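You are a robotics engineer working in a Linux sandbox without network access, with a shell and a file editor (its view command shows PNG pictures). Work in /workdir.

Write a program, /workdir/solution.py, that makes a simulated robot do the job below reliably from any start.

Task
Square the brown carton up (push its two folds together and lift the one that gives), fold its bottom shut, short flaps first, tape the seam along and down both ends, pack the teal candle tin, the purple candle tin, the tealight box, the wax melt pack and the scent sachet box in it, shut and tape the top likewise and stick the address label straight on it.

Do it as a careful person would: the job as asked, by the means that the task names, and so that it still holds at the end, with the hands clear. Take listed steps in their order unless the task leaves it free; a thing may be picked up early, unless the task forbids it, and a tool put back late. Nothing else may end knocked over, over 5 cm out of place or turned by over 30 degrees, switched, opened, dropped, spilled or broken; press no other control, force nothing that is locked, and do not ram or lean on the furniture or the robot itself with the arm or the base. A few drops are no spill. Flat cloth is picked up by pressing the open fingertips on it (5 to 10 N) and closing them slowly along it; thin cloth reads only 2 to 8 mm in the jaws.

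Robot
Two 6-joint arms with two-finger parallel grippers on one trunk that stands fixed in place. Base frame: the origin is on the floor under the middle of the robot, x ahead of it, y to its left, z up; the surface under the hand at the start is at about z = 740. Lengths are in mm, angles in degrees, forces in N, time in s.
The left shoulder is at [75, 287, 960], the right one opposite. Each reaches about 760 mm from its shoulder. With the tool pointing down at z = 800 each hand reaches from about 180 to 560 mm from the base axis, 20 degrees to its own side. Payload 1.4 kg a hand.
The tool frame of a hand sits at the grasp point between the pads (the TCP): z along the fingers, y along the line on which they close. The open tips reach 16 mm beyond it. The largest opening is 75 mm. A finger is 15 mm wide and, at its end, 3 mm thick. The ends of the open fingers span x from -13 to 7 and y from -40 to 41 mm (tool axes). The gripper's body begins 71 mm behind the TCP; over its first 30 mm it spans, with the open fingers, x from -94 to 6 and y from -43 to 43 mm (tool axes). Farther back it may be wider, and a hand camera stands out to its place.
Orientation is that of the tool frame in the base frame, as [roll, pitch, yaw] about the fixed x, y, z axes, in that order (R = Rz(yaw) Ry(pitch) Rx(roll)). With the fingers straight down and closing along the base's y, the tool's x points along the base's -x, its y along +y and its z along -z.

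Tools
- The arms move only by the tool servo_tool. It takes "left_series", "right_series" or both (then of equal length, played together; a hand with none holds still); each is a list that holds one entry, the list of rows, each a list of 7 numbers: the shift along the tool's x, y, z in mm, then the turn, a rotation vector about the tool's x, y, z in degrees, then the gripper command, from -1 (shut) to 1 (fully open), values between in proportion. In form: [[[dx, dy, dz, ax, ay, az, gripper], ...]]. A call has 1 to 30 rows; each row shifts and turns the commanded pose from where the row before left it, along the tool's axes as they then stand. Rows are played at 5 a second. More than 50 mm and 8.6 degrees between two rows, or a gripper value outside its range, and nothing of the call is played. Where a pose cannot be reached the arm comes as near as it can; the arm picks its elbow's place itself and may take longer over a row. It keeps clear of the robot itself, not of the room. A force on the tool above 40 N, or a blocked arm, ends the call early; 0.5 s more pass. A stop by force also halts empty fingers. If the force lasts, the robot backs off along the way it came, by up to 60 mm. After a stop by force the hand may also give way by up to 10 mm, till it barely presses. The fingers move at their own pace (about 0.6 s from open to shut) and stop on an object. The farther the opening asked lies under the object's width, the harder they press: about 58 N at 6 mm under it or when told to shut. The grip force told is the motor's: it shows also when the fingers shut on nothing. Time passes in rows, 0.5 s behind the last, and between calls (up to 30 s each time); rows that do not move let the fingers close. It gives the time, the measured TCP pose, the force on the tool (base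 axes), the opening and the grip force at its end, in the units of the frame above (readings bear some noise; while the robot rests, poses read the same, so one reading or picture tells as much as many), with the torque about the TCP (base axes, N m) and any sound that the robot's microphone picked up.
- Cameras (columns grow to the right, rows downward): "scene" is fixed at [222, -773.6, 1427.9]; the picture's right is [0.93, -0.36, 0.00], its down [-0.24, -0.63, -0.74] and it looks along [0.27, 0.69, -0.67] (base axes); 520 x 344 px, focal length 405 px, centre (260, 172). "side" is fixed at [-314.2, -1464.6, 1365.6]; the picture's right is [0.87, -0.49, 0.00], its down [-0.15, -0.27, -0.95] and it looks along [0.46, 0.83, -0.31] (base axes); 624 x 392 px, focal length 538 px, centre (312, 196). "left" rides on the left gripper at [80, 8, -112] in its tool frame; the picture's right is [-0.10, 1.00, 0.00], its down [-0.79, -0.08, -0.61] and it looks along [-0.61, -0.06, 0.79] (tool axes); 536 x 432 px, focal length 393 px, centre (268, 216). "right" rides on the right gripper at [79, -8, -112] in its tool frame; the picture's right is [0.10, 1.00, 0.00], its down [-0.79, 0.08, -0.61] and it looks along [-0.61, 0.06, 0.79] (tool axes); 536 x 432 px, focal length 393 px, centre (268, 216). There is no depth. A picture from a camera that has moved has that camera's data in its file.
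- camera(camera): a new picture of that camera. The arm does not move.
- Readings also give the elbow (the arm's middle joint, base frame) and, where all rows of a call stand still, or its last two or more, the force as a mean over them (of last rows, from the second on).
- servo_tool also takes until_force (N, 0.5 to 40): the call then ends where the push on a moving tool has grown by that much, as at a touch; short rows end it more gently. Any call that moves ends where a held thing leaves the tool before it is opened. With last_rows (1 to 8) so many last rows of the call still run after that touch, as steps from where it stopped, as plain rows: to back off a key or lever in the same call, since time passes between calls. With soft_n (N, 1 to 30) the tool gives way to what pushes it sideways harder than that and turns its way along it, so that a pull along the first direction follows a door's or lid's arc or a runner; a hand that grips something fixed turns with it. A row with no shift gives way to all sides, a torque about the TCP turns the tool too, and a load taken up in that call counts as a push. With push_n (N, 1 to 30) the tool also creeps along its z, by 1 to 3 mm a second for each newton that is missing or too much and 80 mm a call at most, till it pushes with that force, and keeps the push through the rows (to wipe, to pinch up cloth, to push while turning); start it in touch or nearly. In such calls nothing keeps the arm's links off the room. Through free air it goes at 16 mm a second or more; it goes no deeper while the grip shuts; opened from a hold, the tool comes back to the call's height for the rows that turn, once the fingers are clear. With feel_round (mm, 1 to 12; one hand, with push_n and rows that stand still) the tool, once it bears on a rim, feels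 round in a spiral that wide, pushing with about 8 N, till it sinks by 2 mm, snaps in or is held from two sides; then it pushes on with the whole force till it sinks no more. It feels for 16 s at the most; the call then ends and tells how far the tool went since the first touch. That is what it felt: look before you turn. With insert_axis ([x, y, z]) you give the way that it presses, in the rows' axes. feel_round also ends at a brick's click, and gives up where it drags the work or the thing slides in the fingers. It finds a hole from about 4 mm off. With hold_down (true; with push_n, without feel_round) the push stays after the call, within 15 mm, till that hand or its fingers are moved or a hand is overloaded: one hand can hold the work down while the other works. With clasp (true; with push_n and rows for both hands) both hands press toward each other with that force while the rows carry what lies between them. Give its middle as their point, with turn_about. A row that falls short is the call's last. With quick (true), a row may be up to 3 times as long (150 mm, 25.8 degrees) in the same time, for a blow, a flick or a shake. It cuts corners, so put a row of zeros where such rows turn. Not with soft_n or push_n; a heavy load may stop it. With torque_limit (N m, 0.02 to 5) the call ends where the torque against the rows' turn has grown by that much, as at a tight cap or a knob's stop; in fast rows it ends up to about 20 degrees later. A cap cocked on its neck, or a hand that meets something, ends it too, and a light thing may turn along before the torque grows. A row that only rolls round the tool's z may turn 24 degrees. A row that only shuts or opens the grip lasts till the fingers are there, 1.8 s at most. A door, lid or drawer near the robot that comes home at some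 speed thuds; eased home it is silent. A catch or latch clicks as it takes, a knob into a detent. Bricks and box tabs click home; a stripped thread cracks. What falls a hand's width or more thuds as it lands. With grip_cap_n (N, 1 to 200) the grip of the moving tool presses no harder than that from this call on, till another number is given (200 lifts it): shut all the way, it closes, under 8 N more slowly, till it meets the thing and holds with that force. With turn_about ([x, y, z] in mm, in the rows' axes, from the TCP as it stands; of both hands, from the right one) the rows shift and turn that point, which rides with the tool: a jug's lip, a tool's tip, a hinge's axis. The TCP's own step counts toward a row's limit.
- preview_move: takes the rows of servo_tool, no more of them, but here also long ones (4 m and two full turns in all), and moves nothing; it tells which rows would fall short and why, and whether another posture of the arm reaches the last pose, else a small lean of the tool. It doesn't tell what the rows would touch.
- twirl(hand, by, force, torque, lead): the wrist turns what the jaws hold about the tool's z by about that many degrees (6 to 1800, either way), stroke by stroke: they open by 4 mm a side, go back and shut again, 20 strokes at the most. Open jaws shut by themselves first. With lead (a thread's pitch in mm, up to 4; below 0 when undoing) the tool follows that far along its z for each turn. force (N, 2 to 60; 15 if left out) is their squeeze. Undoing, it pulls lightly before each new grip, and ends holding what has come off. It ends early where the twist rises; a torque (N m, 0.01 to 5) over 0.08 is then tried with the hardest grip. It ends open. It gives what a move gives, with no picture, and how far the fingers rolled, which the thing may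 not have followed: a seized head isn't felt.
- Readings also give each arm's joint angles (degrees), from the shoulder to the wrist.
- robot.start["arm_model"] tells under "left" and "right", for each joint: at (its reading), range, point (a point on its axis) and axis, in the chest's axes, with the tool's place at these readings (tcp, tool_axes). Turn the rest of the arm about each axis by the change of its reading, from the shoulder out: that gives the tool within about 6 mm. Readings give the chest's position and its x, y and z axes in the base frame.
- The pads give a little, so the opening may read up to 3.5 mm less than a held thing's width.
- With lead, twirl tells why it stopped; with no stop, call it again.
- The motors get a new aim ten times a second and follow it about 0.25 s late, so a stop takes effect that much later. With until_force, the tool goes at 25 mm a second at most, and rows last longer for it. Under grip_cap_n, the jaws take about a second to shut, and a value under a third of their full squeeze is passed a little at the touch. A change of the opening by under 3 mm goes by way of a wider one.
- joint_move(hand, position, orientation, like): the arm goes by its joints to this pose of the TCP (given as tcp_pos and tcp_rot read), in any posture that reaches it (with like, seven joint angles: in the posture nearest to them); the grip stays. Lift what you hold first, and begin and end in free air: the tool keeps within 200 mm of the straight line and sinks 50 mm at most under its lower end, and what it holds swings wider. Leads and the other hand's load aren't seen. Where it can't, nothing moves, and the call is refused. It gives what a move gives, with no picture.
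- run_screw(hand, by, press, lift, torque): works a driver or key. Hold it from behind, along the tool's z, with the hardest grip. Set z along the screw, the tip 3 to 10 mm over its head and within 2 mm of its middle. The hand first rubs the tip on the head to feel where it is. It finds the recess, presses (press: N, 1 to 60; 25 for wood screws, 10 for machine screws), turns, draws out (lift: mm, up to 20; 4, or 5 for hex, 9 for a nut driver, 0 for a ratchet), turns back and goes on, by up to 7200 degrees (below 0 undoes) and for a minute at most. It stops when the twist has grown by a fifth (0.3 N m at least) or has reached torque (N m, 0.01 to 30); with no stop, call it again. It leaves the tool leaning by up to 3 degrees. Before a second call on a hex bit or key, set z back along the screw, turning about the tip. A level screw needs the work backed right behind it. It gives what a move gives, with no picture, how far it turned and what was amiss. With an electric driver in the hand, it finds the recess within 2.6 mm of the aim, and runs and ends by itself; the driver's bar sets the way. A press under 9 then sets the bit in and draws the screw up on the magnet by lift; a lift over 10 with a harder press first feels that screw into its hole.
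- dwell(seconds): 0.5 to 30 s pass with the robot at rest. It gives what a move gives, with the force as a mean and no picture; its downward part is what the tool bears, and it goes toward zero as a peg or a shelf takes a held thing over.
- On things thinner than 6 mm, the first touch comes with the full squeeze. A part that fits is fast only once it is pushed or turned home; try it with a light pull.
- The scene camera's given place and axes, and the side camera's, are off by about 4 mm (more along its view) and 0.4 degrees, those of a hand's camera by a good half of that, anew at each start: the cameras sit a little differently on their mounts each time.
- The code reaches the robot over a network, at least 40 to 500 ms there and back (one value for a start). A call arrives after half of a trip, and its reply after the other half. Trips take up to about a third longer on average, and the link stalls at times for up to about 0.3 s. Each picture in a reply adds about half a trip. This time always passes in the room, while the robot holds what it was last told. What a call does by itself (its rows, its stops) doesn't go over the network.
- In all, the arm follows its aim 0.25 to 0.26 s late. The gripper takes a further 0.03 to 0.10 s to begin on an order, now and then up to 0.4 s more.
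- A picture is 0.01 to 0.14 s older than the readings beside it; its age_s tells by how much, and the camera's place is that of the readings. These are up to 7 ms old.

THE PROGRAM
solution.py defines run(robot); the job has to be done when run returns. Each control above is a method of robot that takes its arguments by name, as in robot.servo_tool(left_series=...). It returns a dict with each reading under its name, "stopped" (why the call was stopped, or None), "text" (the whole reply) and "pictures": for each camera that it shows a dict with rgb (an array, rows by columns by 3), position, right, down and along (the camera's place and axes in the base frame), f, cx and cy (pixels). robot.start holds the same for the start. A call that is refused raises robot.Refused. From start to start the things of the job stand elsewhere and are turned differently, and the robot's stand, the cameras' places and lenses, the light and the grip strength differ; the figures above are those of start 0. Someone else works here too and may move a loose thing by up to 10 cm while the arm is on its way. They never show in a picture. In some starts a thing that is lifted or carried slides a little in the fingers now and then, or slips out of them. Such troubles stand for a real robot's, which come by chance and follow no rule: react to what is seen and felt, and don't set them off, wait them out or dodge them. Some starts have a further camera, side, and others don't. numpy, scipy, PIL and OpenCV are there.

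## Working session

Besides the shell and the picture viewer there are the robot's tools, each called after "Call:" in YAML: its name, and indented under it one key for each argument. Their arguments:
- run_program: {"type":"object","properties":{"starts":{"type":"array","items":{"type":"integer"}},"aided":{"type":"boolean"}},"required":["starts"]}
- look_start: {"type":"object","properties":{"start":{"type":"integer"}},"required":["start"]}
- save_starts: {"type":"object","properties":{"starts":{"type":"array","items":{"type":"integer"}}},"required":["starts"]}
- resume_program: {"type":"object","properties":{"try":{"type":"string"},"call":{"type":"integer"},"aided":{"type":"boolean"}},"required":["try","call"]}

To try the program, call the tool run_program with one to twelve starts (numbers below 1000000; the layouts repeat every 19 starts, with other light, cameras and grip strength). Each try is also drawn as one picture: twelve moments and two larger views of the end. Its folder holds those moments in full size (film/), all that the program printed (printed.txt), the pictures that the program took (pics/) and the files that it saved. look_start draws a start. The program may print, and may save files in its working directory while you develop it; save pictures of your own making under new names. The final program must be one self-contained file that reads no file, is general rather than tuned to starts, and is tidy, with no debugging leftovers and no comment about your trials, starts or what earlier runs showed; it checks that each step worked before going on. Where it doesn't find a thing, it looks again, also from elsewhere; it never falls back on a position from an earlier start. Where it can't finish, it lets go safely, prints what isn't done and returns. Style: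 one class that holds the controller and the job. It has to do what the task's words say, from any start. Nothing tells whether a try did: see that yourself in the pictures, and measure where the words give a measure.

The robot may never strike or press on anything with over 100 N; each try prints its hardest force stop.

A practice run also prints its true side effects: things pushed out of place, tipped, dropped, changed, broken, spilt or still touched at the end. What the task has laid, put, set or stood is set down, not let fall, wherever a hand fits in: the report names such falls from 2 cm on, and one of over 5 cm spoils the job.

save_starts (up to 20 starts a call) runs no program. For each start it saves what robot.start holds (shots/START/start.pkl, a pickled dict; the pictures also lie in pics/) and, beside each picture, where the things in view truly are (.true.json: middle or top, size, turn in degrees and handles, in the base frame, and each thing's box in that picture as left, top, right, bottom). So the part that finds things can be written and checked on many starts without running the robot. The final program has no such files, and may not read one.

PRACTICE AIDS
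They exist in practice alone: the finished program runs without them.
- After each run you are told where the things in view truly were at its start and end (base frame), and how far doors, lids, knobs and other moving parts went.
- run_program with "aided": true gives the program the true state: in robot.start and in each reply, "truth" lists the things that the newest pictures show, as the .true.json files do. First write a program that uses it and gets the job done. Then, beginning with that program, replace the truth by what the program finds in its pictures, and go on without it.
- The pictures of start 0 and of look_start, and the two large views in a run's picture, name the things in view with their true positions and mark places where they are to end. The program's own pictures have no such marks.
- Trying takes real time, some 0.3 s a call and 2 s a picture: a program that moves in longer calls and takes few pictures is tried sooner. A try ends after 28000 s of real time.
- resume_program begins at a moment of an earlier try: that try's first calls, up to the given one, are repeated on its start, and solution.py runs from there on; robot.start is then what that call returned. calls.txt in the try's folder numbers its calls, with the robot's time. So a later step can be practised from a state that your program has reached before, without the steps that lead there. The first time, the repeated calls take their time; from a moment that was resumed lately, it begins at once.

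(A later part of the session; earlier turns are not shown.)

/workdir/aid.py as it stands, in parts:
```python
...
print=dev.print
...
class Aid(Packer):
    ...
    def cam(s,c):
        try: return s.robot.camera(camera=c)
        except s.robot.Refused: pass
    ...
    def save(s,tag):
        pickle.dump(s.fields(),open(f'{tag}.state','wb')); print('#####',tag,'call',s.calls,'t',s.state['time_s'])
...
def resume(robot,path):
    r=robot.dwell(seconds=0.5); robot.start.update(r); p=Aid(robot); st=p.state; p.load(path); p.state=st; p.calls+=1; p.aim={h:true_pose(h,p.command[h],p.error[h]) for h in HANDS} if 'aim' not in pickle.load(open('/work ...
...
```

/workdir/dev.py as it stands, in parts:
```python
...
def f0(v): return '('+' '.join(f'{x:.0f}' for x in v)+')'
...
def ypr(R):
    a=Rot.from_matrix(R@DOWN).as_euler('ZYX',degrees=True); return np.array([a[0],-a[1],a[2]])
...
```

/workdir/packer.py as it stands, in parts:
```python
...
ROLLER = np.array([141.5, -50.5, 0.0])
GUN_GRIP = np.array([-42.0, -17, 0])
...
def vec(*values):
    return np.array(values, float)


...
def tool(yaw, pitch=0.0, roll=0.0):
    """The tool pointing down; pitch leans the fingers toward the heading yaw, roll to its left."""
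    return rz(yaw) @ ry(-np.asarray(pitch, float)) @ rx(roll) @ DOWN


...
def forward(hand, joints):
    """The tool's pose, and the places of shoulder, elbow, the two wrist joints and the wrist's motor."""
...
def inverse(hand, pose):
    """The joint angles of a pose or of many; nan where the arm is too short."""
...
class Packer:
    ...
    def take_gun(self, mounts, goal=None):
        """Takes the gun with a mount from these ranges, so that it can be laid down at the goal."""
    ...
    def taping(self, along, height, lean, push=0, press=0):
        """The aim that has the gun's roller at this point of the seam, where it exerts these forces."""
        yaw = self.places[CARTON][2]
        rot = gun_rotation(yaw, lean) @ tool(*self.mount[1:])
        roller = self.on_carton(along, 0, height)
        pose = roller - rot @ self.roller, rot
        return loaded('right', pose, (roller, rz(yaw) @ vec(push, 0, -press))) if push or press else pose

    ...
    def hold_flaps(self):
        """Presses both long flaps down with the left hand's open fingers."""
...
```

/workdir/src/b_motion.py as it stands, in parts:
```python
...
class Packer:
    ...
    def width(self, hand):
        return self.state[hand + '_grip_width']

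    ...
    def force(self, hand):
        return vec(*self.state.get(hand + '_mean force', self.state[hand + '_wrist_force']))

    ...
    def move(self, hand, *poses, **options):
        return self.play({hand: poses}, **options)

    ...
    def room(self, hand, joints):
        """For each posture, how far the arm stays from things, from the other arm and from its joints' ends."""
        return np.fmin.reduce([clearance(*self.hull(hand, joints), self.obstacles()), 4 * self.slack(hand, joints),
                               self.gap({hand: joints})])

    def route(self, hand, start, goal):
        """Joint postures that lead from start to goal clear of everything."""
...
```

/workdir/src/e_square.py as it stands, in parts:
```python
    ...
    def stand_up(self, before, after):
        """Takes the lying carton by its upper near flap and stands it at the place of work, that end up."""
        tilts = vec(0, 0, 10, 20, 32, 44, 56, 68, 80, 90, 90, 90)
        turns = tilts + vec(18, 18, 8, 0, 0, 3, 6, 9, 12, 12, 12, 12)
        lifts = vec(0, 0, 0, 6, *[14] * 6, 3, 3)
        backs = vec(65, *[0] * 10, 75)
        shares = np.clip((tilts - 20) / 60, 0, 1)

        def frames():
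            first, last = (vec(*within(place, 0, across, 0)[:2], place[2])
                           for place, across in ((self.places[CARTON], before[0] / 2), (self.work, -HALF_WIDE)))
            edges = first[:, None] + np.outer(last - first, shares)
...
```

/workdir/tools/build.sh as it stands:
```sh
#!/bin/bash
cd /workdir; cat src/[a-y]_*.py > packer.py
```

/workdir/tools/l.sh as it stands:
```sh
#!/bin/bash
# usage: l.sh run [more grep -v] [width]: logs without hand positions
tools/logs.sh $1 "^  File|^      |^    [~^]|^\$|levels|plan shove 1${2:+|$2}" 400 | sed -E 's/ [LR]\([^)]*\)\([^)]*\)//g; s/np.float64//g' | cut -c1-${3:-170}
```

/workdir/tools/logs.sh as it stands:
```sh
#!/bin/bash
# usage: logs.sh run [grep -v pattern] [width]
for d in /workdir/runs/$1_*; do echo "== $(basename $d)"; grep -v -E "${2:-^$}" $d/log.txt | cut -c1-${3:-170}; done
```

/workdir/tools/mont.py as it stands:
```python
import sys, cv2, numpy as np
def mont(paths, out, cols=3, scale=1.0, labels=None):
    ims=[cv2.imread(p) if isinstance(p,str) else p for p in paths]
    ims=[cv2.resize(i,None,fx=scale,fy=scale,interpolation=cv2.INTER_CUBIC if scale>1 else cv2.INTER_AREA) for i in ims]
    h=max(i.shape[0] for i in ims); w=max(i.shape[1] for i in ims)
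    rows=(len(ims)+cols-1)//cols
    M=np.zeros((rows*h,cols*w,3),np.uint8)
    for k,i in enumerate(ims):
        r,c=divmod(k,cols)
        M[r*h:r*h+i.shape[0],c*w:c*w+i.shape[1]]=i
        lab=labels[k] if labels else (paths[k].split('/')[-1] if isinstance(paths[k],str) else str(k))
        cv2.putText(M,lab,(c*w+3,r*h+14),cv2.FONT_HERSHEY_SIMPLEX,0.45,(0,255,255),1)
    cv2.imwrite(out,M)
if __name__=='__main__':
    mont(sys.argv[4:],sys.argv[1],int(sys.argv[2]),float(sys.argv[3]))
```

```bash
cd /workdir; ls runs/062_start17/film; tail -4 runs/062_start17/calls.txt; python3 tools/mont.py view/a.png 2 1 runs/062_start17/film/1[01]*.png
```

```text
00_278s.png
01_291s.png
02_315s.png
03_316s.png
04_335s.png
05_340s.png
06_378s.png
07_388s.png
08_411s.png
09_439s.png
10_491s.png
11_514s.png
257 505.6 s servo_tool
258 507.2 s servo_tool
259 508.5 s servo_tool
260 513.9 s servo_tool
```

View /workdir/view/a.png

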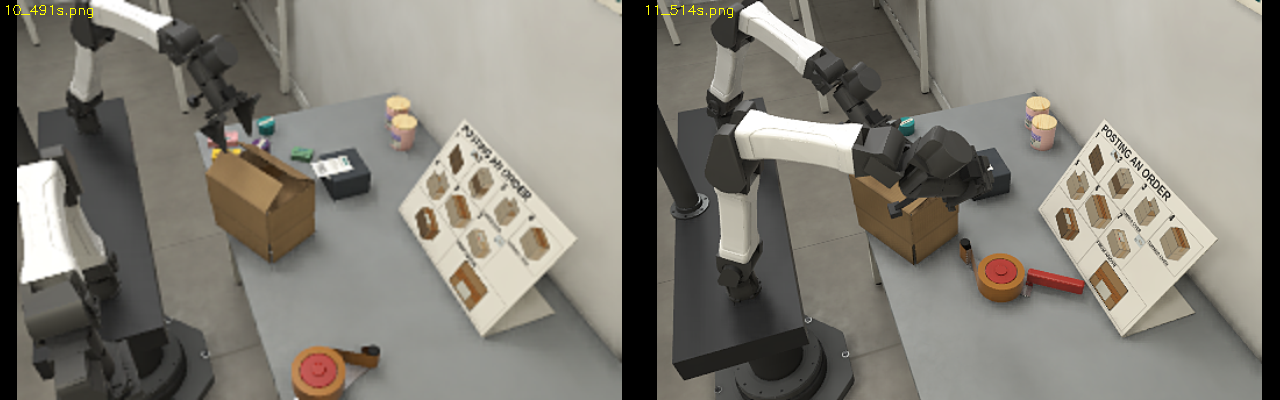

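```bash
cd /workdir; sed -i 's/turns = tilts + vec(18, 18, 8, 0, 0, 3, 6, 9, 12, 12, 12, 12)/turns = tilts + vec(18, 18, 8, 0, 0, 1, 2, 3, 3, 3, 3, 3)/' src/e_square.py; tools/build.sh; cat > solution.py <<'E'
import sys; sys.path.insert(0,'/workdir')
from aid import *
@main
def run(robot):
    p=resume(robot,'062_start17/ready')
    down=p.hold_flaps(); p.save('down')
    p.take_gun([(-43, -42, -41), (179, 180, 181), (-16, -15, -14)])
    p.roller = (ROLLER - GUN_GRIP) @ tool(*p.mount[1:])
    path=p.route('right',inverse('right',p.aim['right']),inverse('right',p.taping(150,25,0)))
    for q in path[::max(1,len(path)//14)]:
        pose=forward('right',q)[0]; p.move('right',pose); p.cam('scene')
        g=[t for t in p.last if t['name']=='red tape gun']; pos,rot=p.pose('right')
        print(f0(pos),ypr(rot),p.width('right'),p.state['right_grasp_force'],f0(p.force('right')),'room',p.room('right',q).round(),f0((vec(*g[0]['centre'])-pos)@rot) if g else None)
E
```

```text
(no output)
```

Call:
resume_program:
  try: "062_start17"
  call: 241
  aided: true

```text
start 17: the program ran to its end; ended at 554 s after 53 calls; force stops 0; side effects: pk carton back bottom is still touched; pk carton front bottom is still touched; pk gun is still touched; picture: runs/063_start17/film.png
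truly, at the start (base frame, mm): brown carton middle [523.0, -275.0, 742.0], turned -90.0 degrees; candle tin middle [574.0, -93.0, 759.0], turned 18.0 degrees; brown carton inside top [478.0, -275.0, 818.0], turned -90.0 degrees; candle tin middle [519.0, 170.0, 759.0], turned 50.0 degrees; tealight box middle [378.0, 59.0, 758.0], turned 87.0 degrees; wax melt pack middle [459.0, -36.0, 752.0], turned -107.0 degrees; scent sachet box middle [629.0, 112.0, 751.0], turned 145.0 degrees; address label middle [666.0, -40.0, 815.0], turned -90.0 degrees; brown carton left bottom flap middle [438.0, -245.0, 748.0], turned to 0.0 degrees (shut 90.0, open 0.0); brown carton front bottom flap middle [434.0, -275.0, 742.0], turned to 0.0 degrees (shut 90.0, open 0.0); brown carton left wall middle [523.0, -245.0, 748.0], turned to 2.0 degrees (shut 90.0, open 0.0); brown carton back bottom flap middle [434.0, -425.0, 751.0], turned to 0.0 degrees (shut 90.0, open 0.0); brown carton left top flap middle [608.0, -245.0, 748.0], turned to 0.0 degrees (shut 90.0, open 0.0); brown carton right bottom flap middle [438.0, -455.0, 744.0], turned to -0.0 degrees (shut 90.0, open 0.0); brown carton back wall middle [523.0, -425.0, 751.0], turned to 178.0 degrees (shut 90.0, open 0.0); brown carton front top flap middle [612.0, -275.0, 742.0], turned to 0.0 degrees (shut 90.0, open 0.0)
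truly, at the end (base frame, mm): brown carton middle [376.0, -162.0, 866.0], turned -62.0 degrees; candle tin middle [564.0, 274.0, 759.0], turned 19.0 degrees; brown carton inside top [444.0, -126.0, 911.0], turned -62.0 degrees; tealight box middle [413.0, 164.0, 758.0], turned 160.0 degrees; wax melt pack middle [422.0, 262.0, 752.0], turned -14.0 degrees; address label middle [666.0, -40.0, 815.0], turned -90.0 degrees; brown carton left bottom flap middle [412.0, -69.0, 908.0], turned to 97.3 degrees (shut 90.0, open 0.0); red tape gun middle [526.0, -310.0, 1097.0], turned 118.0 degrees; brown carton front bottom flap middle [410.0, -144.0, 917.0], turned to 90.3 degrees (shut 90.0, open 0.0); brown carton left wall middle [396.0, -35.0, 866.0], turned to 87.4 degrees (shut 90.0, open 0.0); brown carton back bottom flap middle [481.0, -114.0, 918.0], turned to 89.3 degrees (shut 90.0, open 0.0); brown carton back wall middle [515.0, -96.0, 866.0], turned to 92.6 degrees (shut 90.0, open 0.0); brown carton right bottom flap middle [479.0, -189.0, 913.0], turned to 90.0 degrees (shut 90.0, open 0.0); brown carton left top flap middle [396.0, -35.0, 781.0], turned to 0.0 degrees (shut 90.0, open 0.0); brown carton front top flap middle [377.0, -162.0, 778.0], turned to 1.5 degrees (shut 90.0, open 0.0); brown carton right wall middle [495.0, -224.0, 866.0], turned to 87.4 degrees (shut 90.0, open 0.0)
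truly, parts that move: brown carton left bottom flap turns from 90 (shut) to 0 (open) degrees: 0 at the start, 0 to 160.8 on the way, 97.3 at the end; brown carton front bottom flap turns from 90 (shut) to 0 (open) degrees: 0 at the start, -4.8 to 90.5 on the way, 90.3 at the end; brown carton left wall turns from 90 (shut) to 0 (open) degrees: 2 at the start, 2 to 89.3 on the way, 87.4 at the end; brown carton back bottom flap turns from 90 (shut) to 0 (open) degrees: 0 at the start, -13 to 90.4 on the way, 89.3 at the end; brown carton left top flap turns from 90 (shut) to 0 (open) degrees: 0 at the start, 0 to 0 on the way, 0 at the end; brown carton right bottom flap turns from 90 (shut) to 0 (open) degrees: -0 at the start, -0 to 142.6 on the way, 90 at the end; brown carton back wall turns from 90 (shut) to 0 (open) degrees: 178 at the start, 90.7 to 178 on the way, 92.6 at the end; brown carton front top flap turns from 90 (shut) to 0 (open) degrees: 0 at the start, 0 to 2.1 on the way, 1.5 at the end
```

```bash
cd /workdir; tools/l.sh 063 'plan ' | sed -E 's/ [a-z]tf=[-0-9]*//g'
```

```text
== 063_start17
246 spot carton FAILED
251 spot carton (438 -120 -60) moved (-7 6 4) 0.91 1.45 err ?
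258 spot carton FAILED
258 down C(376 -162 866)y-62t90 fbf=90 kbf=89 kw=93 lbf=97 lw=87 rbf=90
##### down call 258 t 519.8
260 spot tape gun (405 -603 34) moved (-9 -3 -0) 1.00 0.60 err (9 17 2)
263 gun 21.8 C(376 -162 866)y-62t90 fbf=90 kbf=89 kw=93 lbf=97 lw=87 rbf=90
(379 -640 795) [-146.4  -14.6    0.1] 21.7 60.4 (0 -1 -5) room 29.0 (23 -13 9)
(410 -622 839) [-130.9  -15.5    9.5] 21.7 59.9 (3 -5 -4) room 64.0 (21 -16 8)
(437 -599 880) [-115.3  -13.6   18.8] 21.7 59.6 (-0 1 -6) room 80.0 (19 -19 6)
(459 -571 923) [-100.    -8.7   27.7] 21.7 60.3 (-1 1 -6) room 84.0 (20 -22 6)
(476 -541 963) [-86.4  -1.4  34.9] 21.7 60.2 (-0 1 -7) room 88.0 (21 -24 5)
(487 -508 1004) [-74.    7.8  40.8] 21.7 59.7 (2 -3 -4) room 90.0 (23 -26 4)
(495 -474 1043) [-62.5  18.6  44.4] 21.7 60.1 (-0 0 -5) room 71.0 (26 -28 3)
(496 -439 1081) [-51.3  30.4  45.8] 21.7 59.8 (1 -1 -5) room 62.0 (28 -29 2)
(494 -404 1119) [-39.9  42.8  45.7] 21.7 60.4 (2 -1 -2) room 64.0 (30 -28 0)
(486 -369 1156) [-25.9  55.7  40.9] 21.7 60.0 (1 -1 -4) room 74.0 (32 -28 -0)
(472 -333 1192) [-4.4 67.6 28.3] 21.7 59.6 (-0 -0 -6) room 92.0 (33 -27 -1)
(463 -309 1214) [23.9 73.7  5.1] 21.7 60.2 (2 0 -3) room 103.0 (34 -26 -1)
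(484 -302 1189) [26.6 73.8  2.9] 21.7 59.9 (-0 0 -3) room 85.0 (33 -26 -1)
(506 -294 1161) [26.4 73.9  3. ] 21.7 60.5 (2 -1 -3) room 62.0 (35 -26 -0)
(521 -282 1131) [26.1 73.8  3.6] 21.7 59.9 (-1 0 -3) room 40.0 (34 -27 0)
```

```bash
cd /workdir; ls runs/063_start17/v*; python3 tools/mont.py view/a.png 3 0.9 runs/063_start17/v246_left.jpg runs/063_start17/v258_left.jpg runs/063_start17/v251_scene.jpg
```

```text
runs/063_start17/v246_left.jpg
runs/063_start17/v249_right.jpg
runs/063_start17/v251_scene.jpg
runs/063_start17/v258_left.jpg
runs/063_start17/v260_right.jpg
```

View /workdir/view/a.png

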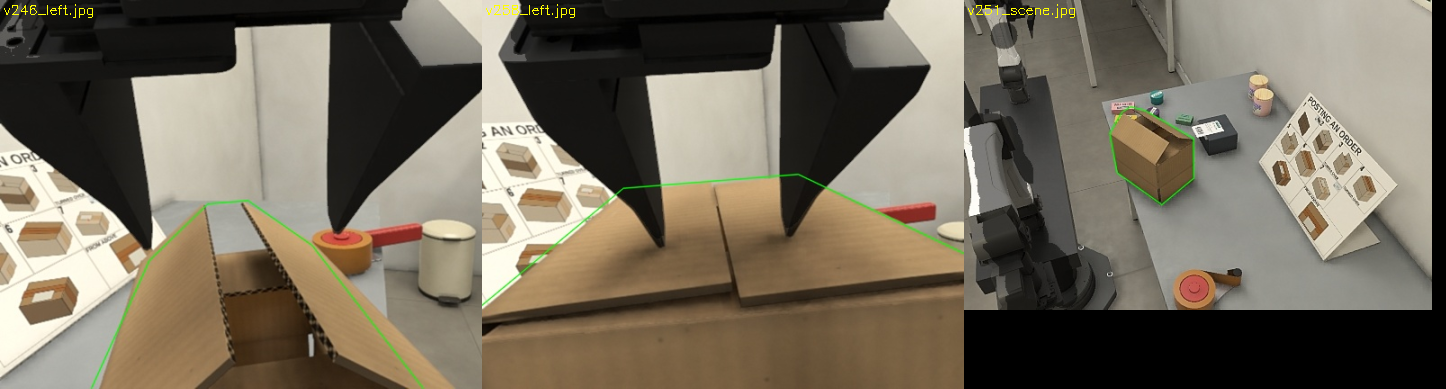

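```bash
cd /workdir && ls && wc -l src/*.py && cat src/a_head.py
```

```text
__pycache__
aid.py
dev.py
kin.py
packer.py
pics
runs
shots
solution.py
src
start0
tools
view
  315 src/a_head.py
  256 src/a_sight.py
  290 src/b_motion.py
  211 src/c_survey.py
  104 src/d_goods.py
  304 src/e_square.py
  225 src/f_carton.py
 1705 total
"""Squares a flat carton, shuts and tapes its bottom, packs it, shuts and tapes its top and labels it.

Lengths are in mm, angles in degrees and forces in N, in the robot's base frame.
A pose is a pair (position, rotation matrix).
"""
from types import SimpleNamespace

import cv2
import numpy as np
from scipy import ndimage
from scipy.optimize import least_squares, minimize
from scipy.spatial.transform import Rotation

HANDS = ('left', 'right')
SIDE = {'left': 1, 'right': -1}
OTHER = {'left': 'right', 'right': 'left'}
TABLE = 740.0
UP = np.array([0.0, 0.0, 1.0])

# The arms
JOINT_LOW = np.array([-148, -88, 14, -88, 2, -118.0])
JOINT_HIGH = np.array([173, 118, 160, 88, 178, 118.0])
STIFFNESS = np.array([340, 370, 350, 17, 13, 10.0])      # N m / rad
LEVER = np.array([7, 7, 6, 4, 3, 2.0])                   # about how far a degree moves the hand
ARM_GAP = 12.0                                           # the arms let each other come no nearer
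BODY = [((35, 0, 835), (125, 435, 25)), ((-50, 0, 1300), (30, 30, 450)),     # boxes: centre and half size
        ((60, 300, 900), (45, 45, 50)), ((60, -300, 900), (45, 45, 50))]
ARM_SPREAD = [0.4, 0.8, 1.0, 2, 2, 3, 0.6, 0.6, 1.5, 2, 2, 2]     # how far joints and tool are apt to be off
SCENE_SPREAD = [0.4, 0.4, 0.4, 4, 4, 8]
FLANGE = np.array([[0, 0, 1.0], [0, 1, 0], [-1, 0, 0]])
DOWN = np.diag([-1.0, 1, -1])
TIP = 16.0                                               # fingertips beyond the TCP
OPEN = 75.0
CAMERA = np.array([80.0, 0, -112])                       # a hand's camera, in tool axes
SIGHT = np.array([-0.47, 0, 0.88])                       # and the line of sight that is freest of the fingers

# Balls that fill a hand, in tool axes: x, y, z, radius. A finger's y counts from its pad.
FINGER = np.array([[-3, 1, 11, 5], [-5, 2, 0, 6], [-6, 3, -14, 7], [-21, 2, -14, 6],
                   [-6, 6, -30, 9], [-27, 5, -30, 9], [-45, 4, -37, 6], [-7, 12, -53, 13],
                   [-33, 12, -53, 13], [-60, 11, -55, 11], [-85, 10, -60, 10.0]])
PALM = np.array([[x, y, -80, 12] for x in (-83, -57, -31, -6) for y in (-33, 0, 33)]
                + [[-44, 0, z, 30] for z in (-110, -140, -170)]
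                + [[x, 0, -123, 7] for x in (10, 35, 60)] + [[92, 0, -120, 19.0]])
BEHIND = 42                                              # the last balls of a hull, behind the fingers' ends

# How the left and the right hand may stand when their fingertips push: yaw, pitch and roll
STANCES = [(-110, -20, 90), (-25, 10, 60), (-60, -15, 50), (-90, 0, 110), (-25, 10, 60), (-50, 15, 60)]

# The carton: half its length and width between the creases, a wall's height and a flap's length
HALF_LONG, HALF_WIDE, WALL, FLAP, CARD = 106.8, 76.7, 101.0, 76.0, 3.0
FLAT_LONG = 362.0
# Its forms: the span across it, the height of its walls and how far the long flaps on top of them are folded
TUBE, UPENDED, LYING, UPRIGHT = (253, 153, 90), (153, 177, 0), (180, 153, 90), (153, 104, 0)

# The tape gun, in its own axes (x from handle to nose, z off its side plate)
ROLLER = np.array([141.5, -50.5, 0.0])
GUN_GRIP = np.array([-42.0, -17, 0])
GUN_CENTRE = np.array([15.0, -5, 0])
GUN_HEIGHT = 29.0                                        # of its axes, when it lies on the table
GUN_WEIGHT = 3.5
GUN_BALLS = np.array([[*spot, z, 22.0] for z in (-8, 8) for spot in
                      ((73, 8), (54, 41), (16, 41), (-3, 8), (16, -25), (54, -25), (100, -25), (138, -45))]
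                     + [[x, -17, 0, 18] for x in (-45, -75, -105, -140)])
# The way of its roller: along the seam, over the creases, the gun's lean, its push along the seam and its press down
TAPING = [(120, -55, 0, 0, 0), (120, -55, 0, -5, 0), (120, -20, 0, -5, -1), (120, 0, 0, -5, -1), (117, 10, 3, -4, 2),
          (107, 14, 6, -2, 5), (50, 14, 10, -2, 5), (0, 14, 20, -2, 5), (-60, 14, 35, -2, 5), (-107, 14, 48, -2, 4),
          (-117, 10, 50, 1, 3), (-120, 0, 50, 3, 2), (-120, -20, 50, 4, 2), (-120, -60, 50, 4, 2)]
CUTTING = [(-120, -60, 15, 4, 2)]

# Hue, saturation and brightness, where the table is grey with a brightness of 1
COLOURS = {'teal': ((160, 190), (0.28, 1), (0.15, 9)), 'purple': ((260, 325), (0.17, 1), (0.12, 9)),
           'yellow': ((35, 56), (0.42, 1), (0.25, 9)), 'pink': ((-18, 15), (0.14, 0.5), (0.45, 9)),
           'green': ((95, 152), (0.12, 0.6), (0.3, 9)), 'red': ((-10, 14), (0.36, 1), (0.2, 9)),
           'brown': ((21, 37), (0.26, 1), (0.2, 9)), 'tape': ((18, 35), (0.56, 1), (0.2, 9)),
           'white': ((0, 360), (0, 0.2), (1.2, 9)), 'black': ((0, 360), (0, 0.35), (0, 0.62))}


class Failed(Exception):
    """A step could not be done."""


class Slipped(Exception):
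    """What a hand should hold is not in it."""


def turn(axis, angle):
    """Rotation matrices about the x (0), y (1) or z (2) axis."""
    angle = np.radians(np.asarray(angle, float))
    i, j = (axis + 1) % 3, (axis + 2) % 3
    matrix = np.zeros(angle.shape + (3, 3))
    matrix[..., axis, axis] = 1
    matrix[..., i, i] = matrix[..., j, j] = np.cos(angle)
    matrix[..., j, i] = np.sin(angle)
    matrix[..., i, j] = -np.sin(angle)
    return matrix


def rx(angle):
    return turn(0, angle)


def ry(angle):
    return turn(1, angle)


def rz(angle):
    return turn(2, angle)


def vec(*values):
    return np.array(values, float)


def sin(angle):
    return np.sin(np.radians(angle))


def cos(angle):
    return np.cos(np.radians(angle))


def wrap(angle, period=360.0):
    return (angle + period / 2) % period - period / 2


def capped(vector, length):
    return vector * length / max(length, np.linalg.norm(vector))


def points(x, y, z):
    return np.stack(np.broadcast_arrays(x, y, z), -1).astype(float)


def within(place, x, y, z):
    """Points on or over the table, given in the axes of a place: x, y and yaw."""
    return points(place[0] + x * cos(place[2]) - y * sin(place[2]),
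                  place[1] + x * sin(place[2]) + y * cos(place[2]), TABLE + z)


def area(xs, ys, z):
    """The x, y and z of points that fill a rectangle."""
    x, y = np.meshgrid(*[np.linspace(*ends, int(np.ptp(ends) / 30) + 2) for ends in (xs, ys)])
    return np.array([x.ravel(), y.ravel(), np.full(x.size, z)])


def filled(rows, count):
    """Rows of numbers with count steps from each to the next."""
    rows = np.array(rows, float)
    stops = np.linspace(0, len(rows) - 1, (len(rows) - 1) * count + 1)
    return np.array([np.interp(stops, np.arange(len(rows)), column) for column in rows.T]).T


def grid(liked, ranges):
    """A liked place, followed by places that fill the ranges of x, y and yaw."""
    places = np.array(np.meshgrid(*[np.linspace(*ends, 9) for ends in ranges])).reshape(3, -1).T
    return np.vstack([np.clip(liked, *np.transpose(ranges)), places])


def heading(vector):
    return np.degrees(np.arctan2(vector[..., 1], vector[..., 0]))


def tool(yaw, pitch=0.0, roll=0.0):
    """The tool pointing down; pitch leans the fingers toward the heading yaw, roll to its left."""
    return rz(yaw) @ ry(-np.asarray(pitch, float)) @ rx(roll) @ DOWN


def at_tip(point, rot):
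    """The pose that has its fingertips at this point."""
    return point - TIP * rot[..., 2], rot


def shifted(pose, offset):
    return pose[0] + offset, pose[1]


def spelled(make, numbers):
    """For each hand, the list of poses that a maker of paths gives for these numbers."""
    return {hand: list(zip(pos[0], np.broadcast_to(rot[0], pos[0].shape + (3,))))
            for hand, (pos, rot) in make(*numbers[:, None, None]).items()}


def blend(start, end, share):
    step = Rotation.from_matrix(start[1].T @ end[1]).as_rotvec()
    return start[0] + (end[0] - start[0]) * share, start[1] @ Rotation.from_rotvec(step * share).as_matrix()


def apart(first, second):
    """The distance and the angle between two poses."""
    return (np.linalg.norm(first[0] - second[0]),
            np.degrees(Rotation.from_matrix(first[1].T @ second[1]).magnitude()))


def forward(hand, joints):
    """The tool's pose, and the places of shoulder, elbow, the two wrist joints and the wrist's motor."""
    joints = np.asarray(joints, float)
    side = SIDE[hand]
    rot = rz(-side * joints[..., 0])
    shoulder = vec(60, 300 * side, 960) + rot @ vec(20, 0, 0)
    rot = rot @ ry(joints[..., 1])
    elbow = shoulder + rot @ vec(0, 0, 264)
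    rot = rot @ ry(joints[..., 2] - 90)
    wrist = elbow + rot @ vec(245, 0, 60)
    rot = rot @ ry(joints[..., 3])
    knuckle = wrist + rot @ vec(74, 0, 0)
    motor = knuckle + rot @ vec(0, 0, 60)
    rot = rot @ rz(side * (joints[..., 4] - 90)) @ rx(-side * joints[..., 5])
    return (knuckle + rot @ vec(166.3, 0, -44), rot @ FLANGE), (shoulder, elbow, wrist, knuckle, motor)


def inverse(hand, pose):
    """The joint angles of a pose or of many; nan where the arm is too short."""
    pos, rot = pose
    side = SIDE[hand]
    knuckle = pos - 166.3 * rot[..., 2] - 44 * rot[..., 0] - vec(60, 300 * side, 960)
    swing = heading(knuckle)
    rest = rz(-swing) @ rot @ FLANGE.T
    yaw = np.degrees(np.arcsin(np.clip(rest[..., 1, 0], -1, 1)))
    pitch = wrap(np.degrees(np.arctan2(-rest[..., 2, 0], rest[..., 0, 0])) - 90) + 90
    rest = np.swapaxes(ry(pitch) @ rz(yaw), -1, -2) @ rest
    roll = np.degrees(np.arctan2(rest[..., 2, 1], rest[..., 1, 1]))
    out = np.hypot(knuckle[..., 0], knuckle[..., 1]) - 20 - 74 * cos(pitch)
    rise = knuckle[..., 2] + 74 * sin(pitch)
    forearm = np.hypot(245, 60)
    with np.errstate(invalid='ignore'):
        bend = np.arccos((out ** 2 + rise ** 2 - 264 ** 2 - forearm ** 2) / (2 * 264 * forearm))
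    lift = np.degrees(np.arctan2(out, rise) - np.arctan2(forearm * np.sin(bend), 264 + forearm * np.cos(bend)))
    elbow = np.degrees(bend + np.arctan2(60, 245))
    return np.stack([-side * swing, lift, elbow, pitch - lift - elbow + 90, 90 + side * yaw, -side * roll], -1)


def slack(joints):
    """How far the nearest joint is from its end; a nearly stretched elbow counts by the reach that is left."""
    reach = 250 * (1 - cos((joints[..., 2] - JOINT_LOW[2]) / 2)) - 2
    return np.nan_to_num(np.minimum(np.minimum(joints - JOINT_LOW, JOINT_HIGH - joints).min(-1), reach), nan=-99.0)


def stretch(hand, pose):
    """About how far a pose has the wrist from the shoulder."""
    return np.linalg.norm(pose[0] - pose[1] @ vec(44, 0, 230) - vec(60, 300 * SIDE[hand], 960), axis=-1)


def levers(hand, joints, point):
    """How far a point that rides with the tool moves with each joint, in m / rad."""
    (pos, rot), _ = forward(hand, joints + np.degrees(1e-4) * np.eye(7, 6))
    moved = pos + rot @ (rot[6].T @ (point - pos[6]))
    return (moved[:6] - point) / 0.1


def loaded(hand, pose, *loads):
    """The aim at which the soft arm rests at this pose while it exerts the (point, force) loads."""
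    joints = inverse(hand, pose)
    if slack(joints) < -20:
        return pose
    torque = sum(levers(hand, joints, point) @ force for point, force in loads)
    return forward(hand, np.clip(joints + np.degrees(torque / STIFFNESS), JOINT_LOW + 1, JOINT_HIGH - 1))[0]


def tip_of(pose):
    return pose[0] + TIP * pose[1][..., 2]


def pushing(hand, pose, force):
    """The aim for pushing with the fingertips."""
    return loaded(hand, pose, (tip_of(pose), force))


def hull(hand, joints, width=0.0, held=None):
    """Centres and radii of the balls that fill an arm, its hand and what that holds."""
    (pos, rot), (shoulder, elbow, wrist, knuckle, motor) = forward(hand, joints)
    finger = FINGER + vec(0, width / 2, 0, 0)
    fingers = np.stack([finger, finger * vec(1, -1, 1, 1)], 1).reshape(-1, 4)
    balls = np.vstack(([] if held is None else [held]) + [fingers, PALM])
    centres = pos[..., None, :] + balls[:, :3] @ np.swapaxes(rot, -1, -2)
    links = [motor, (knuckle + wrist) / 2] + [wrist + (elbow - wrist) * k / 5 for k in range(6)]
    links += [(elbow + shoulder) / 2]
    return (np.float32(np.concatenate([centres, np.stack(links, -2)], -2)),
            np.float32(np.concatenate([balls[:, 3], [34, 36] + [38] * 7])))


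def block(centre, rot, half):
    """A box that the hands keep clear of; centre and rot may differ from moment to moment."""
    return np.float32(centre)[..., None, :], np.float32(rot), np.float32(half)


def clearance(centres, radii, blocks):
    """The least distance between balls and boxes."""
    least = np.full(centres.shape[:-2], 999.0)
    for centre, rot, half in blocks:
        x, y, z = np.moveaxis(np.abs((centres - centre) @ rot) - half, -1, 0)
        distance = np.sqrt(np.maximum(x, 0) ** 2 + np.maximum(y, 0) ** 2 + np.maximum(z, 0) ** 2)
        distance += np.minimum(np.maximum(np.maximum(x, y), z), 0)
        least = np.minimum(least, (distance - radii).min(-1))
    return least


def spacing(first, second):
    """The least distance between two hulls."""
    (a, ra), (b, rb) = first, second
    square = (a ** 2).sum(-1)[..., None] + (b ** 2).sum(-1)[..., None, :] - 2 * a @ np.swapaxes(b, -1, -2)
    return (np.sqrt(np.maximum(square, 0)) - ra[:, None] - rb).min((-1, -2))


def standing_blocks(place, top, short=0.0, long=0.0):
    """The walls of a standing carton and its upper flaps, which are folded in by these angles."""
    blocks = []
    for side, out, half, angle, drop in ((0, HALF_LONG, HALF_WIDE, short, 4), (90, HALF_WIDE, HALF_LONG, long, 0)):
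        for outward, folded in zip(rz([place[2] + side + 180, place[2] + side]),
                                   angle if isinstance(angle, tuple) else (angle, angle)):
            foot = within(place, 0, 0, 0) + out * outward[:, 0]
            height = top - drop
            flap = outward @ ry(-np.asarray(folded))
            blocks += [block(foot + UP * height / 2, outward, (2, half, height / 2)),
                       block(foot + UP * height + flap[..., 2] * FLAP / 2, flap, (2, half, FLAP / 2))]
    return blocks
```

```bash
cd /workdir && cat src/a_sight.py
```

```text
def prism(length, width, low, high, middle=(0, 0)):
    """The corners of an upright box."""
    return np.array([[middle[0] + x * length / 2, middle[1] + y * width / 2, z]
                     for x in (-1, 1) for y in (-1, 1) for z in (low, high)])


def drum(radius, low, high, middle=(0, 0)):
    """Points round the two rims of an upright cylinder."""
    return np.array([[middle[0] + radius * cos(angle), middle[1] + radius * sin(angle), z]
                     for angle in range(0, 360, 15) for z in (low, high)])


def carton(across, top, long, skew):
    """The corners of the squared carton, with the long flaps on its walls folded in by an angle and its ends skew."""
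    corners = prism(2 * HALF_LONG, across, 0, top)
    if long < 90:
        corners = np.vstack([corners, prism(2 * HALF_LONG, across - 2 * FLAP * sin(long), top, top + FLAP * cos(long))])
    return corners @ np.array([[1, 0, 0], [sin(skew), cos(skew), 0], [0, 0, 1]])


def placed(parts, place):
    """The parts of a thing that stands on the table at place: x, y and yaw."""
    return [part @ rz(place[2]).T + vec(place[0], place[1], TABLE) for part in parts]


def corrected(pose, error):
    """A pose turned and shifted in its own axes."""
    return pose[0] + pose[1] @ error[3:], pose[1] @ Rotation.from_rotvec(error[:3], degrees=True).as_matrix()


def true_pose(hand, pose, error):
    """Where a tool truly is that reads this pose, given the errors of its six joints and of its mount."""
    joints = inverse(hand, pose)
    return corrected(forward(hand, joints + error[:6])[0], error[6:]) if slack(joints) > -90 else pose


def read_pose(hand, pose, error):
    """What a tool reads that truly has this pose."""
    joints = inverse(hand, corrected(pose, -error[6:]))
    return forward(hand, joints - error[:6])[0] if slack(joints) > -90 else pose


def true_camera(view, error):
    """The pose of a view's camera, given the error of its arm or of its mount."""
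    if view.name not in HANDS:
        return corrected(view.stated, error)
    pos, rot = true_pose(view.name, view.tool, error)
    change = rot @ view.tool[1].T
    return pos + change @ (view.stated[0] - view.tool[0]), change @ view.stated[1]


def project(view, spots):
    """Where points show in a view, as columns and rows."""
    local = (spots - view.camera[0]) @ view.camera[1]
    return view.centre + view.focus * local[..., :2] / np.maximum(local[..., 2:], 10.0)


def cast(view, pixels, height):
    """Where the rays of these pixels come to a height."""
    pos, rot = view.camera
    rays = np.concatenate([(pixels - view.centre) / view.focus, np.ones(pixels.shape[:-1] + (1,))], -1) @ rot.T
    return pos + rays * (height - pos[2]) / np.minimum(rays[..., 2:], -1e-3)


def sample(view, image, spots):
    """The values of an image at points of the room; nan where they are hidden or out of view."""
    columns, rows = np.moveaxis(np.round(project(view, spots)).astype(int), -1, 0)
    inside = (columns >= 0) & (columns < image.shape[1]) & (rows >= 0) & (rows < image.shape[0])
    columns, rows = columns * inside, rows * inside
    return np.where(inside & (view.clear[rows, columns] > 1), image[rows, columns], np.nan)


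def brightening(views, lines, normals):
    """How much brighter the table is on one side of lines than on the other."""
    near, far = (np.array([sample(view, view.hsv[..., 2], lines + side * normals) for view in views])
                 for side in (1, -1))
    seen = np.isfinite(near + far)
    rise = np.where(seen, np.clip((near - far) / (near + far + 0.1), -0.12, 0.12), 0)
    return rise.sum((0, -1)) / (seen.sum((0, -1)) + 20)


def coloured(view, colour):
    """The mask of the pixels that have one of the COLOURS."""
    (first, last), (pale, strong), (dark, bright) = COLOURS[colour]
    hue, saturation, value = np.moveaxis(view.hsv, -1, 0)
    return (((hue - first) % 360 <= last - first) & (saturation >= pale) & (saturation <= strong)
            & (value >= dark) & (value <= bright))


def patches(view, colour):
    """A colour's mask without holes, and its patches' outlines but for the stretches that are hidden."""
    if colour not in view.patches:
        mask = np.uint8(coloured(view, colour) & (view.clear > 0))
        mask = cv2.morphologyEx(mask, cv2.MORPH_OPEN, np.ones((2, 2)), anchor=(0, 0))
        mask = cv2.morphologyEx(np.roll(mask, (1, 1), (0, 1)), cv2.MORPH_CLOSE, np.ones((3, 3)))
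        contours = sorted(cv2.findContours(mask, cv2.RETR_EXTERNAL, cv2.CHAIN_APPROX_NONE)[0], key=len)[::-1]
        cv2.drawContours(mask, contours, -1, 1, cv2.FILLED)
        outlines = [spots[view.clear[spots[:, 1], spots[:, 0]] > 3] for spots in (c[:, 0] for c in contours)]
        view.patches[colour] = mask, [spots[::len(spots) // 150 + 1] for spots in outlines if len(spots) > 12]
    return view.patches[colour]


def outside(pixels, spots):
    """How far pixels lie outside the convex hull of points; below 0 within it."""
    corners = spots[cv2.convexHull(np.float32(spots), returnPoints=False)[:, 0]]
    edges = np.roll(corners, -1, 0) - corners
    normals = edges[:, ::-1] * (1, -1) / (np.linalg.norm(edges, axis=1)[:, None] + 1e-9)
    return (pixels @ normals.T - (corners * normals).sum(1)).max(1)


def misfit(view, pixels, parts):
    """How far the pixels of a patch's rim lie from the outline of a thing made of convex parts."""
    return np.min([outside(pixels, project(view, part)) for part in parts], 0) + 1.0


def magnification(view, parts):
    """Pixels to the mm."""
    return view.focus / max((parts[0].mean(0) - view.camera[0]) @ view.camera[1][:, 2], 60.0)


def rim(view, colour, parts, gate):
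    """The pixels of a colour's outlines that lie within gate mm of a thing's outline."""
    pixels = np.vstack(patches(view, colour)[1] + [np.zeros((0, 2))])
    return pixels[np.abs(misfit(view, pixels, parts)) < gate * magnification(view, parts) + 1.5]


def refine(residuals, numbers, expected, spread, rounds):
    """The numbers that make the residuals (pixels) small but for strays, and keep near what is expected."""
    numbers = np.array(numbers, float)
    for _ in range(rounds):
        errors = residuals(numbers)
        slopes = np.array([residuals(numbers + step) - errors for step in 0.02 * np.eye(len(numbers))]) / 0.02
        weights = 1 / (1 + (errors / (1 + 2 * np.median(np.abs(errors)) if len(errors) else 1)) ** 2)
        pull = 1 / np.broadcast_to(spread, len(numbers)) ** 2
        step = np.linalg.solve(slopes * weights @ slopes.T + np.diag(pull),
                               slopes * weights @ errors + pull * (numbers - expected))
        numbers -= step
        if np.abs(step).max() < 0.1:
            break
    return numbers


def fit(views, colour, shape, guess, gates=(30, 10, 4)):
    """The numbers, near a guess, for which shape gives the parts that match a colour's outlines."""
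    numbers = guess
    for gate in gates:
        rims = [(view, rim(view, colour, shape(numbers), gate)) for view in views]

        def residuals(trial):
            parts = shape(trial)
            return np.concatenate([misfit(view, pixels, parts) for view, pixels in rims])

        numbers = refine(residuals, numbers, guess, 6.0, 5)
    return numbers


def match(views, colour, parts):
    """How well a thing agrees with a colour along its outline (1 at best), and the share of that which is seen."""
    inner, outer, share = [], [], 0.0
    for view in views:
        size = magnification(view, parts)
        outlines = [project(view, part) for part in parts]
        ring = []
        for spots in outlines:
            corners = spots[cv2.convexHull(np.float32(spots), returnPoints=False)[:, 0]]
            closed = np.vstack([corners, corners[:1]])
            run = np.concatenate([[0], np.cumsum(np.linalg.norm(np.diff(closed, axis=0), axis=1))])
            stops = np.linspace(0, run[-1], 61)
            ring.append(np.stack([np.interp(stops, run, closed[:, k]) for k in (0, 1)], -1))
        middles = np.vstack([(spots[1:] + spots[:-1]) / 2 for spots in ring])
        steps = np.vstack([np.diff(spots, axis=0) for spots in ring])
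        normals = steps[:, ::-1] * (1, -1) / (np.linalg.norm(steps, axis=1)[:, None] + 1e-9) * (1.5 + 3 * size)
        bare = np.min([outside(middles + normals, spots) for spots in outlines], 0) > 0
        columns, rows = np.round(np.stack([middles - normals, middles + normals])[:, bare]).astype(int).transpose(2, 0, 1)
        height, width = view.clear.shape
        columns, rows = np.clip(columns, 0, width - 1), np.clip(rows, 0, height - 1)
        seen = (view.clear[rows, columns] > 1).all(0)
        within, without = patches(view, colour)[0][rows, columns][:, seen]
        inner += list(within)
        outer += list(without)
        share += seen.mean()
    return (np.mean(np.array(inner) > np.array(outer)) if inner else 0.0), share


def cover(view, colour, parts):
    """The share of a thing's inside that shows its colour; what is hidden counts half."""
    mask = patches(view, colour)[0]
    return np.mean([np.nan_to_num(sample(view, mask, (part + part.mean(0)) / 2), nan=0.5).mean() for part in parts])


def search(view, colour, parts):
    """The places at which a thing matches a patch of its colour in a view, each with a mark for the match."""
    found = []
    for pixels in patches(view, colour)[1][:6]:
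        guesses = []
        for part in parts:
            middle = part.mean(0)
            spots = cast(view, pixels, TABLE + middle[2])
            centre = (spots.min(0) + spots.max(0)) / 2
            span = np.ptp(spots, axis=0).max() / np.ptp(part, axis=0).max()
            if 0.3 < span < 3 and 120 < centre[0] < 900 and -850 < centre[1] < 560:
                yaws = range(-180, 180, 10) if len(parts) > 1 else range(-90, 90, 15) if len(part) < 24 else [0]
                shifts = (-45, 0, 45) if np.ptp(part[:, 0]) > 300 else [0]
                guesses += [vec(*(centre - rz(yaw) @ middle)[:2], yaw) + (x, y, 0)
                            for yaw in yaws for x in shifts for y in shifts]

        def cost(place):
            there = placed(parts, place)
            errors = np.abs(misfit(view, pixels, there)) / magnification(view, there)
            return np.minimum(errors, 30).mean() - 30 * cover(view, colour, there)

        if guesses:
            place = fit([view], colour, lambda place: placed(parts, place), min(guesses, key=cost), (30, 12, 5))
            agreed, share = match([view], colour, placed(parts, place))
            if agreed > 0.6 and share > 0.3:
                found.append((place, (agreed - 0.6) / 0.4 * share))
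    return found


def consensus(views, colour, parts, behind):
    """The (view, place) finds of a thing that agree with each other, the most telling one first.

    What lies at a greater x than behind is no part of the job.
    """
    found = [(view, *find) for view in views for find in search(view, colour, parts) if find[0][0] < behind]
    if not found:
        return []
    spots = np.array([place[:2] for _, place, _ in found])
    marks = vec(*[mark for *_, mark in found]) ** 2
    gaps = np.linalg.norm(spots[:, None] - spots, axis=-1)
    best = found[(marks * (1 + 3 * np.exp(-(gaps / 45) ** 2) @ marks)).argmax()][1]
    period = 360 if len(parts) > 1 else 180 if len(parts[0]) < 24 else 1
    agreeing = {}
    for view, place, mark in sorted(found, key=lambda find: (find[1] is not best, -find[2])):
        if np.linalg.norm((place - best)[:2]) < 60 and abs(wrap(place[2] - best[2], period)) < 15:
            agreeing.setdefault(id(view), (view, place))
    return list(agreeing.values())


# Each thing's colour and its convex parts
TEAL, PURPLE, TEALIGHTS, WAX, SACHET = ('teal candle tin', 'purple candle tin', 'tealight box', 'wax melt pack',
                                        'scent sachet box')
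CARTON, GUN, LABEL = 'carton', 'tape gun', 'label'
GOODS = (TEAL, PURPLE, TEALIGHTS, WAX, SACHET)
SHAPES = {TEAL: ('teal', [drum(26, 0, 38)]), PURPLE: ('purple', [drum(26, 0, 38)]),
          TEALIGHTS: ('yellow', [prism(82, 42, 0, 36)]), WAX: ('pink', [prism(90, 46, 0, 24)]),
          SACHET: ('green', [prism(60, 40, 0, 22)]), CARTON: ('brown', [prism(362, 250, 0, 9)]),
          GUN: ('red', [drum(37, 50, 52, (35, 8)), prism(131, 21, 12, 41, (-91, -18))]),
          LABEL: ('white', [prism(102, 62, 74, 75)])}
# The room that things take up, where that is more than their colour shows
BULK = {GUN: [prism(116, 116, 0, 58, (35, 8)), prism(131, 24, 0, 42, (-91, -18)), prism(110, 70, 0, 54, (112, -32))],
        LABEL: [prism(122, 120, 0, 75, (35, 0)), prism(100, 60, 72, 77)]}
LOOKOUTS = [('left', (330, 300)), ('left', (560, 300)), ('left', (700, 120)), ('right', (640, -80)),
            ('right', (330, -30)), ('right', (560, -620)), ('right', (350, -620)), ('right', (450, -300))]
```

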